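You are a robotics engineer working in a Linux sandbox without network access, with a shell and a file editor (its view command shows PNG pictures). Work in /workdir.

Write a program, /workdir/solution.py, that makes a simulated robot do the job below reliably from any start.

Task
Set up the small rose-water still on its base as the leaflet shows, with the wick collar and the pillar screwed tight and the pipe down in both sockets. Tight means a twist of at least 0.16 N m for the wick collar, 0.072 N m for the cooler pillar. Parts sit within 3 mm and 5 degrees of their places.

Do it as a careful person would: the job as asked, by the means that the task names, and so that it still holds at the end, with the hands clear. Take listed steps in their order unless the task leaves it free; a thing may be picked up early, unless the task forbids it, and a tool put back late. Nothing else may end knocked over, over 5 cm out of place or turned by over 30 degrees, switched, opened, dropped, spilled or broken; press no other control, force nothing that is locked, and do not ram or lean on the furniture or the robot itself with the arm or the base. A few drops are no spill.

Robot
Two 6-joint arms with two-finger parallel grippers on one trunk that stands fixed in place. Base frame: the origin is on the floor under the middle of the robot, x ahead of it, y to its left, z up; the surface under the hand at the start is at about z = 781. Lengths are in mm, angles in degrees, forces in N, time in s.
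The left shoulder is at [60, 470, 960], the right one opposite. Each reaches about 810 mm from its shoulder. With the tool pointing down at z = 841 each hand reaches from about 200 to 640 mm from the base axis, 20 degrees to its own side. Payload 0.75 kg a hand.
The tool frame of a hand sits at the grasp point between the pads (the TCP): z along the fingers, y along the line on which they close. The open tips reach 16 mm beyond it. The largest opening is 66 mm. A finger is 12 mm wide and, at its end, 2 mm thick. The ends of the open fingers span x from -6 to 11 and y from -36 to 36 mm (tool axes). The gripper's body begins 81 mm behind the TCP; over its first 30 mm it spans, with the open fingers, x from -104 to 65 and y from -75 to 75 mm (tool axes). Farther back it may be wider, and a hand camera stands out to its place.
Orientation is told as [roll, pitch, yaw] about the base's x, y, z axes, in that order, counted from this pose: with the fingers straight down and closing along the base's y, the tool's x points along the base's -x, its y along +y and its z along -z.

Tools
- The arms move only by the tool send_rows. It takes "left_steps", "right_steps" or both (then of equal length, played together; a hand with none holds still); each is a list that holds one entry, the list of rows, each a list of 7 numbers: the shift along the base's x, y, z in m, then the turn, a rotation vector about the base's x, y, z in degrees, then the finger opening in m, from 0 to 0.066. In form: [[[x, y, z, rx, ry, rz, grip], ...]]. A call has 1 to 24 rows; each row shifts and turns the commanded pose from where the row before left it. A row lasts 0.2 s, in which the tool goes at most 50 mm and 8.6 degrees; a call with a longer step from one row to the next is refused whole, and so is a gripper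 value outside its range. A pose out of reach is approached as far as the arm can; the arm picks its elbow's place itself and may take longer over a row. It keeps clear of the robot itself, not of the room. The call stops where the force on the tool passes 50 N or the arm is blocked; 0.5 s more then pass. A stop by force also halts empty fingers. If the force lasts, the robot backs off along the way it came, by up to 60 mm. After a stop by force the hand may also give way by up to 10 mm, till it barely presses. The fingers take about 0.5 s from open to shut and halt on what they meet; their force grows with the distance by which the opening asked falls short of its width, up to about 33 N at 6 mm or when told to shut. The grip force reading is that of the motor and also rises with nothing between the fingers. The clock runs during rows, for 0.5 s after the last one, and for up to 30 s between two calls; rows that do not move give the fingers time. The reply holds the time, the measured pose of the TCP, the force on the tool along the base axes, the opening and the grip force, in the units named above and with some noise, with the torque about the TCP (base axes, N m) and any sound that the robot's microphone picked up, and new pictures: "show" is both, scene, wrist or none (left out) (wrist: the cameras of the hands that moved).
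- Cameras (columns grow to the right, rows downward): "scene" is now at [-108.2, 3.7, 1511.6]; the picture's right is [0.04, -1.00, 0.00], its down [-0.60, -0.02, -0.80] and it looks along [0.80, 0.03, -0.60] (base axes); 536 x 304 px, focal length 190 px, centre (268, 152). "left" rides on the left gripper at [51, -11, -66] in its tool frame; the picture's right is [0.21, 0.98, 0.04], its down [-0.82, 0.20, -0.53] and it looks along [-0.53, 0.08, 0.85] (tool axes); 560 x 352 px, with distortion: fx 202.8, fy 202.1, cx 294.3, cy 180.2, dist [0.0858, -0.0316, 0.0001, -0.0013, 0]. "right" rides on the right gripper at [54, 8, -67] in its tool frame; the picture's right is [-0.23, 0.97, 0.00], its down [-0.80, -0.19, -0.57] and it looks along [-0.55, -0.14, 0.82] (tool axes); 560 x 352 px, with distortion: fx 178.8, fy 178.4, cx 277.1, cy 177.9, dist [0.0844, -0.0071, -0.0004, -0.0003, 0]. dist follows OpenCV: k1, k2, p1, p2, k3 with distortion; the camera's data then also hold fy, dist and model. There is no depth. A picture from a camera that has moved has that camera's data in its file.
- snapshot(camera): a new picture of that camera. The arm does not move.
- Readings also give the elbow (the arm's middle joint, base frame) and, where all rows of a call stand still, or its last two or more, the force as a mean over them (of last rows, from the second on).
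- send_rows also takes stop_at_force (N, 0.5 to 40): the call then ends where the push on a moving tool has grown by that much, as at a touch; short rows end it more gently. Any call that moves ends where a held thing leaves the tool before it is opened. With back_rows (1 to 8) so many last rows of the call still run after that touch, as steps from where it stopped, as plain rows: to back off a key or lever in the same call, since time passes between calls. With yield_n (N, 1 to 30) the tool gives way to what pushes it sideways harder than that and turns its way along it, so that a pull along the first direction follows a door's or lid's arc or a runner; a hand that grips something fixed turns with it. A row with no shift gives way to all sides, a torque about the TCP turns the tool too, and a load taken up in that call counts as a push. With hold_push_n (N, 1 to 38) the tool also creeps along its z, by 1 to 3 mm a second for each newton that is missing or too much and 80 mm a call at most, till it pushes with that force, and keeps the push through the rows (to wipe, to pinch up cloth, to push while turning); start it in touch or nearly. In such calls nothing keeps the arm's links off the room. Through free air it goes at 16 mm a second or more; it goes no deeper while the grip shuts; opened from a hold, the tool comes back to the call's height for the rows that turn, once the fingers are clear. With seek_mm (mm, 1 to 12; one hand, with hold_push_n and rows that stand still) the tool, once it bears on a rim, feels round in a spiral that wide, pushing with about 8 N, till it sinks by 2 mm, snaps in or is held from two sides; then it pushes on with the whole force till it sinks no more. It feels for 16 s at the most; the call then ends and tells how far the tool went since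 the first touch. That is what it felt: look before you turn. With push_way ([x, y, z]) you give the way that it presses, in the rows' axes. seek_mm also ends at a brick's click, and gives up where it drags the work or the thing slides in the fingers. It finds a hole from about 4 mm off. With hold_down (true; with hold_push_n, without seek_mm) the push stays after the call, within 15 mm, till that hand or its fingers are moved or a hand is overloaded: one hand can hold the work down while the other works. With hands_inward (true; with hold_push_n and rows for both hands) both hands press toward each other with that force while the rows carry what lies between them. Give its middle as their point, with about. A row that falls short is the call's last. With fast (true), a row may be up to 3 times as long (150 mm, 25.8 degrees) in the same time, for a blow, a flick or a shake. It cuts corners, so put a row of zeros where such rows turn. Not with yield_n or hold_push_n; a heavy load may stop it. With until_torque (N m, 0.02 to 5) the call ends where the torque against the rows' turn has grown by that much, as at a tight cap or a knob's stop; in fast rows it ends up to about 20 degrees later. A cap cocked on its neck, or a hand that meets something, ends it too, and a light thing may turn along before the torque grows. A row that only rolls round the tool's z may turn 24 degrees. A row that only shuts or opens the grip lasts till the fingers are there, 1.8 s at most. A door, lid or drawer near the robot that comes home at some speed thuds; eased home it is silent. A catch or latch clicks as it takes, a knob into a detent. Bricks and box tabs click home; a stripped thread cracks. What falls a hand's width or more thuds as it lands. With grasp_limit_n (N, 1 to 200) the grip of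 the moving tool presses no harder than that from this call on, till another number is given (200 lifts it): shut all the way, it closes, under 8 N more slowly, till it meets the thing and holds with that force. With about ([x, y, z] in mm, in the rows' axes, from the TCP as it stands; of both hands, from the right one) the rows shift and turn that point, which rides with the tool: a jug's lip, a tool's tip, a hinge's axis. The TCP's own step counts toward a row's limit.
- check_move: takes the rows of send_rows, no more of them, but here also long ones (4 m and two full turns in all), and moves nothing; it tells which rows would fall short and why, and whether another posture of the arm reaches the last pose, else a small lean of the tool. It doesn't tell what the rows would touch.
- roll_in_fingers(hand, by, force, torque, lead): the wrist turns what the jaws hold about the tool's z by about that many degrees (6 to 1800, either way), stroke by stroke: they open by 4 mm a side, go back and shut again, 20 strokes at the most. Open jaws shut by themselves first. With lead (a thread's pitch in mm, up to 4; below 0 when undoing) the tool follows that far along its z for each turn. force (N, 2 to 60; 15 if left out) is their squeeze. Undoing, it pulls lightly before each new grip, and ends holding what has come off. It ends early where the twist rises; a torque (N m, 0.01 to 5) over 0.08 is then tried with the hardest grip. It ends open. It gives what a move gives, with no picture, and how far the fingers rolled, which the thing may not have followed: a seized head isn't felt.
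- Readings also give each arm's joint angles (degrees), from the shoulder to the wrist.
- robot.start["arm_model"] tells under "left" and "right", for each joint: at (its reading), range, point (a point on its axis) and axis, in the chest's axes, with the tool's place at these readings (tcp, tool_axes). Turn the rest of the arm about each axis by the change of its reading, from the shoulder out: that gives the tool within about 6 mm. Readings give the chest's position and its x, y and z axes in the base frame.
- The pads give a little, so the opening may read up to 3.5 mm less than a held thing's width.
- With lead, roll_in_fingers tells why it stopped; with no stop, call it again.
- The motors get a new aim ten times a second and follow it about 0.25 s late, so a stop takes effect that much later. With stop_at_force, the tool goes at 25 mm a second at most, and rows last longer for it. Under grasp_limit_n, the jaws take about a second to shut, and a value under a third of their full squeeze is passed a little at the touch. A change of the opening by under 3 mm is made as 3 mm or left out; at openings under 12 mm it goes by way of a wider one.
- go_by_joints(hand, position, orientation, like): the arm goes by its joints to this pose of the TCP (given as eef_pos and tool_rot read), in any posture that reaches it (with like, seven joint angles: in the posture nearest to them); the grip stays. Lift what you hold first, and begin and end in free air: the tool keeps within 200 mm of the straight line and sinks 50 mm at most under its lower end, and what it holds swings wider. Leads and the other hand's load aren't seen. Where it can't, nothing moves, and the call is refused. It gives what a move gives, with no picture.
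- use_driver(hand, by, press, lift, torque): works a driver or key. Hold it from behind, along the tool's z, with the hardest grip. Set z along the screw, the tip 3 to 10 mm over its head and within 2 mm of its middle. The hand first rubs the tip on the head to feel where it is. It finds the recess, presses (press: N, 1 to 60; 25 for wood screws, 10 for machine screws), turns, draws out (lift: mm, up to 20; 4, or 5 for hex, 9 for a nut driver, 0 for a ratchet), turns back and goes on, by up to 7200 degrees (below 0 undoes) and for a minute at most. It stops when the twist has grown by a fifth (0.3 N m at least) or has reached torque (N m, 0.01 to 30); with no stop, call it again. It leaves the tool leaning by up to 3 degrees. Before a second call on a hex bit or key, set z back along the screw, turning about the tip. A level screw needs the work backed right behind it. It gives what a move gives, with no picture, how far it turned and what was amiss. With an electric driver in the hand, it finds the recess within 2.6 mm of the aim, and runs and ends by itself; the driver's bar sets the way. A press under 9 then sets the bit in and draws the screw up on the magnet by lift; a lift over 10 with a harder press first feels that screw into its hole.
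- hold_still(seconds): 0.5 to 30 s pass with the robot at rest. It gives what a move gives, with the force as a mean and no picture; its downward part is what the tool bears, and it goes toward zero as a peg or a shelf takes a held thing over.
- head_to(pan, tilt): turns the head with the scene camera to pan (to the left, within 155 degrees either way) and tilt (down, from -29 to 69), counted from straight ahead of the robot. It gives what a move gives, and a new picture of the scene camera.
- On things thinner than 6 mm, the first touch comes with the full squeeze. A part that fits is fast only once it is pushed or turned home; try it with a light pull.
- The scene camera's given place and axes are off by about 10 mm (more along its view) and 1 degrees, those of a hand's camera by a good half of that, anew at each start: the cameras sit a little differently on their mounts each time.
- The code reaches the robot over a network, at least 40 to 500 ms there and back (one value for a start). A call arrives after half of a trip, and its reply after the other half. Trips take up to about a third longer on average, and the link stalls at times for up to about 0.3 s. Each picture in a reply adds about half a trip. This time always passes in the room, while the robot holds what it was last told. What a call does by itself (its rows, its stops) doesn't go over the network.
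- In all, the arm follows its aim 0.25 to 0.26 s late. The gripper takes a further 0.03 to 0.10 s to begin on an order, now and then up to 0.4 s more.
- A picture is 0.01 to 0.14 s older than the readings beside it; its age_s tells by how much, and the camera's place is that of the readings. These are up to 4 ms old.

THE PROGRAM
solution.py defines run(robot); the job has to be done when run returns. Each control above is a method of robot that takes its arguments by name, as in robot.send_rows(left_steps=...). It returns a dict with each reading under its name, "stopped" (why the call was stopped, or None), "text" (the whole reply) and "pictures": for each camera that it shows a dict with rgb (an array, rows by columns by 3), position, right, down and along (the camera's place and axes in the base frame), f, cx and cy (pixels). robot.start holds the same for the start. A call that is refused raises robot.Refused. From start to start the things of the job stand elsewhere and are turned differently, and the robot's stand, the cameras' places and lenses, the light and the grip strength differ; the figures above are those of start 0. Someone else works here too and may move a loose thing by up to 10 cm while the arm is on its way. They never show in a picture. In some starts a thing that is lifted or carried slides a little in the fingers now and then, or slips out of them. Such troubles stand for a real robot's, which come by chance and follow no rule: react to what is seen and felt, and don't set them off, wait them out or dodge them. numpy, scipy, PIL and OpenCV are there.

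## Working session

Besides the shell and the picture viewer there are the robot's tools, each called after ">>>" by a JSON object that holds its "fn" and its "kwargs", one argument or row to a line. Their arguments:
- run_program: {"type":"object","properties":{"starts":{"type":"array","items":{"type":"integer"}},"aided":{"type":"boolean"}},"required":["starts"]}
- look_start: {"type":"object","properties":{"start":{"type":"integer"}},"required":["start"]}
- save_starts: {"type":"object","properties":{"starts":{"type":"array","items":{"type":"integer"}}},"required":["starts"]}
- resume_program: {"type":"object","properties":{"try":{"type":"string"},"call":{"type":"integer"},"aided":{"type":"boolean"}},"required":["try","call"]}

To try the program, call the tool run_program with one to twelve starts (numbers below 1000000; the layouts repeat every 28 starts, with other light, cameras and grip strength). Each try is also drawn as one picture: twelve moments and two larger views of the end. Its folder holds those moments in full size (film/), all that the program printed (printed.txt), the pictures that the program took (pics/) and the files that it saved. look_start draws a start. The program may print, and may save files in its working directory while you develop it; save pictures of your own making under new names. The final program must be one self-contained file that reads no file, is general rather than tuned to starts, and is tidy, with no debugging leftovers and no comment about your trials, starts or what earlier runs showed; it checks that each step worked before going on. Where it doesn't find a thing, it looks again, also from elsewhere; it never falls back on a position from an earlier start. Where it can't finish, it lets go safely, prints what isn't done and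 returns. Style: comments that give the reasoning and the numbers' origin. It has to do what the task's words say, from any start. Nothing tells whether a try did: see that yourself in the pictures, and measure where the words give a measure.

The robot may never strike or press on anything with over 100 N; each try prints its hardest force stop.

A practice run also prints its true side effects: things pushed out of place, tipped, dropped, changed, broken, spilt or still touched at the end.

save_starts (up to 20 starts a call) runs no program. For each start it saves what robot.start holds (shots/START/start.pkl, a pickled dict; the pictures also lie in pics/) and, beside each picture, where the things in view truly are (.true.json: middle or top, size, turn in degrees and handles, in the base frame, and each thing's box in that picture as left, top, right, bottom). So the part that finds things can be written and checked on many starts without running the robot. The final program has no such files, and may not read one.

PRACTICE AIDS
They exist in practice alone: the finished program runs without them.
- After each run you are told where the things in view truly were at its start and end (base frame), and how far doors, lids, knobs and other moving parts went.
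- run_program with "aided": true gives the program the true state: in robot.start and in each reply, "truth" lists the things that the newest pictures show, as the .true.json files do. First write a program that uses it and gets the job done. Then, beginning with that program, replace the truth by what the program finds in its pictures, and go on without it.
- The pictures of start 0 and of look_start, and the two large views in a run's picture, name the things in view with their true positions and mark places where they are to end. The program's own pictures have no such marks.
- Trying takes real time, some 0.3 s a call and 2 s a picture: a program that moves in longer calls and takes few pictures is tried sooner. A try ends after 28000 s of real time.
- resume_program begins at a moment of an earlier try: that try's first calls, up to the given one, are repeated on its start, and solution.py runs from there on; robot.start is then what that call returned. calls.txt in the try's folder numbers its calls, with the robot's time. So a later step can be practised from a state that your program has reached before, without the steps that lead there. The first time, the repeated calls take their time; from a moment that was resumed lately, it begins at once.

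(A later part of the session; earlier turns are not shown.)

View /workdir/dev/m1.png

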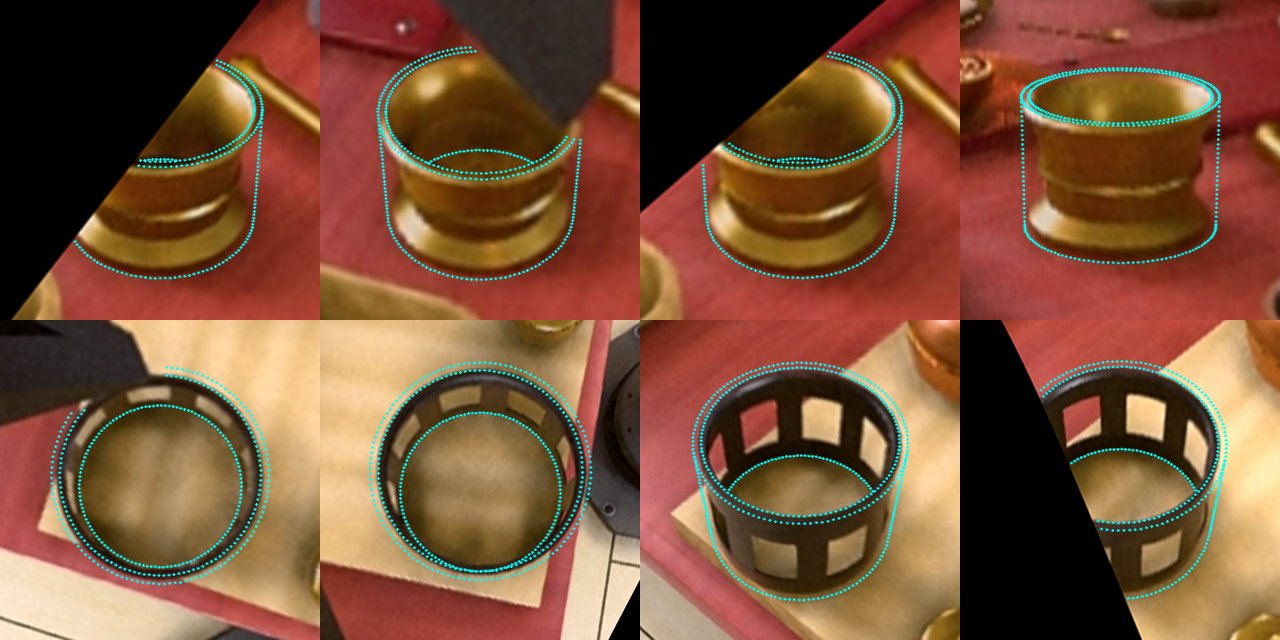

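```bash
cd /workdir && ls -la . src dev && wc -l src/*.py dev/*.py
```

```text
.:
total 120
drwxr-xr-x  9 agent agent  4096 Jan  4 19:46 .
drwxr-xr-x 22 root  root   4096 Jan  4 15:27 ..
drwxr-xr-x  3 agent agent  4096 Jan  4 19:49 dev
drwxr-xr-x  3 agent agent  4096 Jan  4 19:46 old
drwxr-xr-x  2 agent agent  4096 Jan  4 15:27 pics
drwxr-xr-x 46 agent agent  4096 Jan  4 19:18 runs
drwxr-xr-x 30 agent agent  4096 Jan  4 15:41 shots
-rw-r--r--  1 agent agent 73835 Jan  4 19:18 solution.py
drwxr-xr-x  2 agent agent  4096 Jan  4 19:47 src
drwxr-xr-x  3 agent agent  4096 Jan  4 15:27 start0

dev:
total 2588
drwxr-xr-x 3 agent agent    4096 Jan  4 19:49 .
drwxr-xr-x 9 agent agent    4096 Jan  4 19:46 ..
-rw-r--r-- 1 agent agent   40438 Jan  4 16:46 F10.pkl
drwxr-xr-x 2 agent agent    4096 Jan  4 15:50 __pycache__
-rw-r--r-- 1 agent agent     309 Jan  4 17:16 an6.py
-rw-r--r-- 1 agent agent     295 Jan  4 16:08 build.py
-rw-r--r-- 1 agent agent     340 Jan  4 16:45 cal2.py
-rw-r--r-- 1 agent agent    1253 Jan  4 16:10 calcheck.py
-rw-r--r-- 1 agent agent    1191 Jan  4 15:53 cam0.py
-rw-r--r-- 1 agent agent    1493 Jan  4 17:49 dbg3.py
-rw-r--r-- 1 agent agent    2811 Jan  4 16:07 design.py
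-rw-r--r-- 1 agent agent    1786 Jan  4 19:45 det0.py
-rw-r--r-- 1 agent agent     933 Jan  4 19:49 det1.py
-rw-r--r-- 1 agent agent    3133 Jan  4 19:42 env.py
-rw-r--r-- 1 agent agent    1626 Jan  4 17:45 feas.py
-rw-r--r-- 1 agent agent    1065 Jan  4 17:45 feas2.py
-rw-r--r-- 1 agent agent    1278 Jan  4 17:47 feas3.py
-rw-r--r-- 1 agent agent    2196 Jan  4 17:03 fit2.py
-rw-r--r-- 1 agent agent    3140 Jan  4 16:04 fitkin.py
-rw-r--r-- 1 agent agent    5624 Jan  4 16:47 fitshape.py
-rw-r--r-- 1 agent agent    2699 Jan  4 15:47 kin0.py
-rw-r--r-- 1 agent agent    2014 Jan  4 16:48 lag.py
-rw-r--r-- 1 agent agent  993509 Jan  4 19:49 m1.png
-rw-r--r-- 1 agent agent 1394662 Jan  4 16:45 m2.png
-rw-r--r-- 1 agent agent     859 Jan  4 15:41 mont.py
-rw-r--r-- 1 agent agent     898 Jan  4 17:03 pics.py
-rw-r--r-- 1 agent agent     537 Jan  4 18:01 plot.py
-rw-r--r-- 1 agent agent     737 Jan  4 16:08 rec.py
-rw-r--r-- 1 agent agent    5099 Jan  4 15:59 sfm0.py
-rw-r--r-- 1 agent agent     635 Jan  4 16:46 sh3.py
-rw-r--r-- 1 agent agent     893 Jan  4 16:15 stiff.py
-rw-r--r-- 1 agent agent    1112 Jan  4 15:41 tab.py
-rw-r--r-- 1 agent agent   26736 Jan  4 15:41 tab.txt
-rw-r--r-- 1 agent agent     518 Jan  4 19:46 tr.py
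-rw-r--r-- 1 agent agent     386 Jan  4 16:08 x1.py
-rw-r--r-- 1 agent agent     651 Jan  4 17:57 x10.py
-rw-r--r-- 1 agent agent    1628 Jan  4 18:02 x11.py
-rw-r--r-- 1 agent agent    1044 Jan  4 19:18 x12.py
-rw-r--r-- 1 agent agent    3587 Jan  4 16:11 x2.py
-rw-r--r-- 1 agent agent    3756 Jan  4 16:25 x3.py
-rw-r--r-- 1 agent agent     731 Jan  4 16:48 x4.py
-rw-r--r-- 1 agent agent     206 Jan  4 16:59 x5.py
-rw-r--r-- 1 agent agent    2390 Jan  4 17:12 x6.py
-rw-r--r-- 1 agent agent    1510 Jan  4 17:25 x7.py
-rw-r--r-- 1 agent agent    1299 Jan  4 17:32 x8.py
-rw-r--r-- 1 agent agent     242 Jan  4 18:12 x9.py
-rw-r--r-- 1 agent agent    5679 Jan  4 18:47 xl.py

src:
total 104
drwxr-xr-x 2 agent agent  4096 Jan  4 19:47 .
drwxr-xr-x 9 agent agent  4096 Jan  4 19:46 ..
-rw-r--r-- 1 agent agent  5569 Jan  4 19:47 a_kinematics.py
-rw-r--r-- 1 agent agent  8706 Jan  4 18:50 b_rig.py
-rw-r--r-- 1 agent agent 11517 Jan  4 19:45 c_camera.py
-rw-r--r-- 1 agent agent  9615 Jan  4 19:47 d_shapes.py
-rw-r--r-- 1 agent agent  9666 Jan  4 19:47 e_fit.py
-rw-r--r-- 1 agent agent 10670 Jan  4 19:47 f_scene.py
-rw-r--r-- 1 agent agent  5652 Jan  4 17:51 g_room.py
-rw-r--r-- 1 agent agent 10280 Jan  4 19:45 h_plan.py
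-rw-r--r-- 1 agent agent  7452 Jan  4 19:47 i_handling.py
   153 src/a_kinematics.py
   180 src/b_rig.py
   214 src/c_camera.py
   145 src/d_shapes.py
   179 src/e_fit.py
   183 src/f_scene.py
   103 src/g_room.py
   170 src/h_plan.py
   146 src/i_handling.py
     4 dev/an6.py
     5 dev/build.py
     5 dev/cal2.py
    20 dev/calcheck.py
    22 dev/cam0.py
    22 dev/dbg3.py
    44 dev/design.py
    20 dev/det0.py
    11 dev/det1.py
    57 dev/env.py
    20 dev/feas.py
    17 dev/feas2.py
    21 dev/feas3.py
    32 dev/fit2.py
    58 dev/fitkin.py
    67 dev/fitshape.py
    52 dev/kin0.py
    29 dev/lag.py
    15 dev/mont.py
    14 dev/pics.py
     6 dev/plot.py
    18 dev/rec.py
    88 dev/sfm0.py
    10 dev/sh3.py
    15 dev/stiff.py
    21 dev/tab.py
     6 dev/tr.py
     6 dev/x1.py
    12 dev/x10.py
    20 dev/x11.py
    12 dev/x12.py
    54 dev/x2.py
    37 dev/x3.py
    13 dev/x4.py
     3 dev/x5.py
    38 dev/x6.py
    16 dev/x7.py
    15 dev/x8.py
     3 dev/x9.py
    70 dev/xl.py
  2471 total
```

```bash
cd /workdir && cat src/a_kinematics.py src/b_rig.py
```

```text
from functools import cached_property, lru_cache

import cv2
import numpy as np
from scipy import ndimage, sparse
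from scipy.linalg import block_diag
from scipy.sparse.csgraph import connected_components
from scipy.spatial import cKDTree
from scipy.spatial.transform import Rotation

# ======================================================================================
# Geometry and the arms' kinematics (mm and degrees throughout)
# ======================================================================================

HANDS = ("left", "right")
MIRROR = {"left": -1.0, "right": 1.0}     # joints 1, 4 and 6 of the left arm count the other way
UP = np.array([0.0, 0.0, 1.0])
TOOL_DOWN = np.diag([-1.0, 1.0, -1.0])    # the tool's axes at roll = pitch = yaw = 0
# Link sizes as robot.start["arm_model"] gives them; the upper arm has a 60 mm dog-leg.
UPPER_ARM = np.array([59.6, 0.0, 300.0])
FOREARM = 300.0
WRIST_TO_TCP = 199.9
RANDOM = np.random.default_rng(0)


def norm(v):
    return np.linalg.norm(v, axis=-1)


def unit(v):
    return v / np.maximum(norm(v), 1e-9)[..., None]


def wrap(angle):
    return (angle + 180.0) % 360.0 - 180.0


def heading(v):
    return np.degrees(np.arctan2(v[..., 1], v[..., 0]))


def angle_between(a, b):
    return np.degrees(np.arccos(np.clip((unit(a) * unit(b)).sum(-1), -1, 1)))


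def about(axis, angle):
    """Rotation matrices about the coordinate axis 0, 1 or 2."""
    a = np.radians(np.asarray(angle, float))
    i, j = (axis + 1) % 3, (axis + 2) % 3
    rot = np.zeros(a.shape + (3, 3))
    rot[..., axis, axis] = 1
    rot[..., i, i] = rot[..., j, j] = np.cos(a)
    rot[..., j, i] = np.sin(a)
    rot[..., i, j] = -np.sin(a)
    return rot


def turn(vector):
    return Rotation.from_rotvec(np.array(vector, float), degrees=True).as_matrix()


def turn_vector(rot):
    return Rotation.from_matrix(np.array(rot)).as_rotvec(degrees=True)


def pose(pos=(0, 0, 0), rot=np.eye(3)):
    """4 x 4 transforms; positions and rotations may both come in batches."""
    pos = np.asarray(pos, float)
    out = np.zeros(np.broadcast_shapes(pos.shape[:-1], rot.shape[:-2]) + (4, 4))
    out[..., :3, :3], out[..., :3, 3], out[..., 3, 3] = rot, pos, 1
    return out


def inverse(frame):
    return np.linalg.inv(frame)


def moved(frame, shift):
    return pose(shift) @ frame


def transform(frame, points):
    return points @ np.swapaxes(frame[..., :3, :3], -1, -2) + frame[..., None, :3, 3]


def shoulder(hand):
    return np.array([60.0, -470.0 * MIRROR[hand], 960.0])


def forward(hand, q):
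    """Elbow, wrist and tool pose of the ideal arm."""
    q, m = np.asarray(q, float), MIRROR[hand]
    rot = about(2, m * q[..., 0]) @ about(1, q[..., 1])
    elbow = shoulder(hand) + rot @ UPPER_ARM
    rot = rot @ about(1, q[..., 2])
    wrist = elbow + FOREARM * rot[..., 2]
    rot = rot @ about(2, m * q[..., 3]) @ about(1, q[..., 4]) @ about(2, m * q[..., 5])
    return elbow, wrist, pose(wrist + WRIST_TO_TCP * rot[..., 2], rot)


def backward(hand, tool):
    """Joint angles of the ideal arm (elbow up, wrist bent forward); NaN where out of reach."""
    m, upper = MIRROR[hand], norm(UPPER_ARM)
    w = tool[..., :3, 3] - WRIST_TO_TCP * tool[..., :3, 2] - shoulder(hand)
    cosine = (norm(w) ** 2 - upper ** 2 - FOREARM ** 2) / (2 * upper * FOREARM)
    bend = np.arccos(np.where(np.abs(cosine) <= 1, cosine, np.nan))
    dog_leg = np.arctan2(UPPER_ARM[0], UPPER_ARM[2])
    q1 = heading(w)
    q2 = np.degrees(np.arctan2(norm(w[..., :2]), w[..., 2]) - dog_leg
                    - np.arctan2(FOREARM * np.sin(bend), upper + FOREARM * np.cos(bend)))
    q3 = np.degrees(bend + dog_leg)
    rest = np.swapaxes(about(2, q1) @ about(1, q2 + q3), -1, -2) @ tool[..., :3, :3]
    q4 = heading(rest[..., 2])
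    q5 = np.degrees(np.arccos(np.clip(rest[..., 2, 2], -1, 1)))
    q6 = np.degrees(np.arctan2(rest[..., 2, 1], -rest[..., 2, 0]))
    return np.stack([m * q1, q2, q3, m * q4, q5, m * q6], -1)


# What separates an arm's readings from the truth, with the spread to be expected of each term:
# joint zeros (6), the camera on its bracket (shift 3, turn 3), the arm on the trunk (3 and 3).
ERROR_SPREAD = np.array([1, .5, .5, 3, 3, 3, 5, 5, 5, .4, .4, .4, 2.5, 2.5, 2.5, .3, .3, .3])


def mounting(hand, errors):
    return pose(shoulder(hand) + errors[12:15], turn(errors[15:18])) @ pose(-shoulder(hand))


def true_tool(hand, errors, q):
    return mounting(hand, errors) @ forward(hand, q + errors[:6])[2]


def joints_for(hand, errors, tool):
    return backward(hand, inverse(mounting(hand, errors)) @ tool) - errors[:6]


def difference(a, b):
    """Shift and turn (base axes) that lead from pose b to pose a."""
    return np.concatenate([a[..., :3, 3] - b[..., :3, 3],
                           turn_vector(a[..., :3, :3] @ np.swapaxes(b[..., :3, :3], -1, -2))], -1)


def jacobian(hand, q, focus=np.eye(4)):
    """Shift and turn of the tool, or of a frame on it, for one degree of each joint."""
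    return difference(forward(hand, q + 0.01 * np.eye(6))[2] @ focus, forward(hand, q)[2] @ focus).T / 0.01


def read_joints(hand, reply):
    """Joint readings come in steps of 0.1 degrees (1 mm at the tool); the pose reading refines them."""
    q = np.delete(np.array(reply[hand + "_joint angles"], float), 2)
    rot = Rotation.from_euler("xyz", reply[hand + "_tool_rot"], degrees=True).as_matrix() @ TOOL_DOWN
    miss = difference(pose(reply[hand + "_eef_pos"], rot), forward(hand, q)[2])
    jac = jacobian(hand, q)
    return q + np.linalg.solve(jac.T @ jac + 2 * np.eye(6), jac.T @ miss)
# ======================================================================================
# Driving the arms
# ======================================================================================

FULL_OPENING = 66.0
PAD = np.array([2.5, 0.0, 16.0])                                 # the middle of the fingertips, in the tool frame
JOINT_STIFFNESS = np.array([0.75, 4.0, 4.0, 0.5, 0.9, 0.5])   # N m a degree, measured by pressing on the table


class Failure(Exception):
    """A step did not work out."""


class Arm:
    def __init__(self, rig, hand):
        self.rig, self.hand = rig, hand
        self.errors = np.zeros(len(ERROR_SPREAD))
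        self.load = None               # the thing in the fingers
        self.update()
        self.aim = self.q              # the joint angles that the motors are told
        self.wanted = self.q           # where the joints are meant to be
        self.drag = np.full(6, 0.5)    # for the three big joints: 0 after a move down in angle, 1 after one up
        self.trim = np.zeros((2, 6))   # what the last moves have shown beyond lag(), for either way
        self.opening = FULL_OPENING

    def reading(self, name):
        return self.rig.reply[f"{self.hand}_{name}"]

    def update(self):
        self.q = read_joints(self.hand, self.rig.reply)
        self.tool = true_tool(self.hand, self.errors, self.q)

    @property
    def frame(self):
        return self.tool

    @property
    def hold(self):
        """The tool's pose in the frame of its load."""
        return inverse(self.load.frame) @ self.tool

    def goes_with(self, other):
        return self is other

    @property
    def gap(self):
        return self.reading("finger_gap")

    @property
    def other(self):
        return next(arm for arm in self.rig.arms.values() if arm is not self)

    def joints_for(self, tool):
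        return joints_for(self.hand, self.errors, tool)

    def lag(self, q):
        """Degrees by which the big joints stop beyond their aim, as measured. The shoulder's friction grows
        with the arm's lever: it is 3 degrees (30 mm) when a stretched arm rises."""
        lever = norm((forward(self.hand, q)[1] - shoulder(self.hand))[:2])
        falling, rising = self.trim + [[0.09, 0.0056 * lever, 0.55, 0, 0, 0], [-0.09, 0.0025 * (lever - 350), 0.15, 0, 0, 0]]
        return falling + self.drag * (rising - falling)

    def anchor(self, q):
        """Rows are relative; this absolute move tells where the commanded pose is."""
        goal = forward(self.hand, q)[2]
        angles = Rotation.from_matrix(goal[:3, :3] @ TOOL_DOWN).as_euler("xyz", degrees=True)
        self.rig.call("go_by_joints", hand=self.hand, position=goal[:3, 3].tolist(), orientation=angles.tolist(),
                      like=np.insert(q, 2, 0).tolist())
        self.aim, self.wanted = q, self.q

    def aims(self, path, push=0.0):
        """Motor aims that lead the joints along a path while the tool bears down with `push` newtons."""
        # A tiny move is not worth turning the shoulder's friction round.
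        rate = [12, 5 * (np.abs(np.array(path)[:, 1] - self.wanted[1]).max() > 0.25 or self.drag[1] < 1), 5, 0, 0, 0]
        aims = []
        for q, force in zip(path, np.broadcast_to(push, len(path))):
            self.drag = np.clip(self.drag + (q - self.wanted) * rate, 0, 1)
            self.wanted = q
            aims.append(q - self.lag(q) - force * np.degrees(jacobian(self.hand, q)[2]) / 1000 / JOINT_STIFFNESS)
        return aims

    def follow(self, path, free=True, push=0.0, **options):
        """In free air, whatever the tool ends off its path goes into the trim for the next move."""
        done = self.rig.play({self: self.aims(path, push)}, **options)
        if free and done:
            focus = pose(self.load.local[:3, 3] if self.load and self.load.carrier is self else PAD / 2)
            shift = ((forward(self.hand, self.q)[2] - forward(self.hand, self.wanted)[2]) @ focus)[:3, 3]
            jac = jacobian(self.hand, self.wanted, focus)[:3]
            miss = np.linalg.solve(jac.T @ jac + 0.5 * np.eye(6), jac.T @ shift)
            self.trim = np.clip(self.trim + np.minimum([2 - 2 * self.drag, 2 * self.drag], 1) * miss, -1.5, 1.5)
            self.wanted = self.wanted + miss
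        return done

    def line(self, goal, step):
        """Joint angles along the straight line to a pose, `step` mm to a row."""
        start = true_tool(self.hand, self.errors, self.wanted)
        way = difference(goal, start)
        share = np.linspace(0, 1, int(max(norm(way[:3]) / step, norm(way[3:]) / 4)) + 2)[1:, None]
        return self.joints_for(pose(start[:3, 3] + share * way[:3], turn(share * way[3:]) @ start[:3, :3]))

    def glide(self, goal, step=10, **options):
        return self.follow(self.line(goal, step), **options)

    def sweep(self, stations, speed=1.0):
        """Joint angles, one set to a row, straight from station to station, with a soft start and stop."""
        stations = np.vstack([self.wanted, stations])
        fine = np.vstack([np.linspace(a, b, 30) for a, b in zip(stations, stations[1:])])
        steps = difference(*(forward(self.hand, part)[2] for part in (fine[1:], fine[:-1])))
        rows = np.cumsum(np.r_[0, np.maximum(norm(steps[:, :3]) / 40, norm(steps[:, 3:]) / 7.5) / speed + 1e-6])
        count = int(rows[-1]) + 3
        pace = np.minimum(np.minimum(np.arange(count), np.arange(count)[::-1]) + 1, 3)
        return np.array([np.interp(np.cumsum(pace) / pace.sum() * rows[-1], rows, joint) for joint in fine.T]).T

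    def grip(self, opening, **options):
        self.opening = float(np.clip(opening, 0, FULL_OPENING))
        self.rig.play({self: [self.aim]}, rest=1, **options)


class Rig:
    def __init__(self, robot):
        self.robot, self.reply = robot, robot.start
        self.arms = {hand: Arm(self, hand) for hand in HANDS}

    def call(self, control, **arguments):
        self.reply = {**self.reply, "pictures": {}, **getattr(self.robot, control)(**arguments)}
        for arm in self.arms.values():
            arm.update()
        return self.reply

    def views(self):
        views = [View(name, self.reply) for name in self.reply["pictures"]]
        for view in views:
            if view.name in HANDS:
                view.tool, view.frame = view.placed(self.arms[view.name].errors)
        return views

    def snapshot(self, camera):
        self.call("snapshot", camera=camera)
        return self.views()[0]

    def play(self, paths, rest=0, show=None, **options):
        """Send lists of joint aims as rows; a shorter list waits at its end. Tells whether all rows ran."""
        length = max(len(path) for path in paths.values()) + rest
        rows = {}
        for arm, path in paths.items():
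            if not np.isfinite(path).all():
                raise Failure("a move would leave the arm's reach")
            frames = forward(arm.hand, np.vstack([arm.aim, *path] + [path[-1]] * (length - len(path))))[2]
            rows[arm], arm.aim = difference(frames[1:], frames[:-1]), path[-1]
        # A row may span 50 mm and 8.6 degrees; longer ones are cut up.
        cuts = 1 + np.max([np.maximum(norm(r[:, :3]) / 49, norm(r[:, 3:]) / 8.5) for r in rows.values()], 0).astype(int)
        for arm, steps in rows.items():
            steps = np.repeat(steps / cuts[:, None], cuts, 0)
            rows[arm] = np.c_[steps[:, :3] / 1000, steps[:, 3:], np.full(len(steps), arm.opening / 1000)].tolist()
        for first in range(0, cuts.sum(), 24):
            pictures = {"show": show} if show and first + 24 >= cuts.sum() else {}
            self.call("send_rows", **{arm.hand + "_steps": [rows[arm][first:first + 24]] for arm in rows},
                      **pictures, **options)
            if self.reply["stopped"] or "out of reach" in self.reply["text"]:
                dbg("STOP", self.reply["stopped"] or "out of reach")
                for arm in paths:
                    arm.aim = arm.wanted = arm.q
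                return False
        return True


SURVEY = np.array([[39, 24, 55, 18, 108, 85], [4, -26, 121, 36, 70, 49], [-12, -21, 129, 52, 67, 20],
                   [68, -24, 126, -38, 69, 116], [63, 10, 96, -50, 73, 91], [64, -8, 97, -17, 83, 36],
                   [58, -2, 101, -27, 63, 30], [35, 40, 30, -3, 111, -19], [-3, 27, 58, -1, 111, -94],
                   [-18, 0, 100, 20, 68, -104], [-10, -25, 110, 10, 85, -20]], float)


def survey(rig):
    views = []
    for q in SURVEY:
        rig.play({arm: arm.aims(arm.sweep(q)) for arm in rig.arms.values()}, rest=1, show="wrist")
        views += rig.views()
    rig.call("head_to", pan=0, tilt=48)
    views += rig.views()
    return views
```

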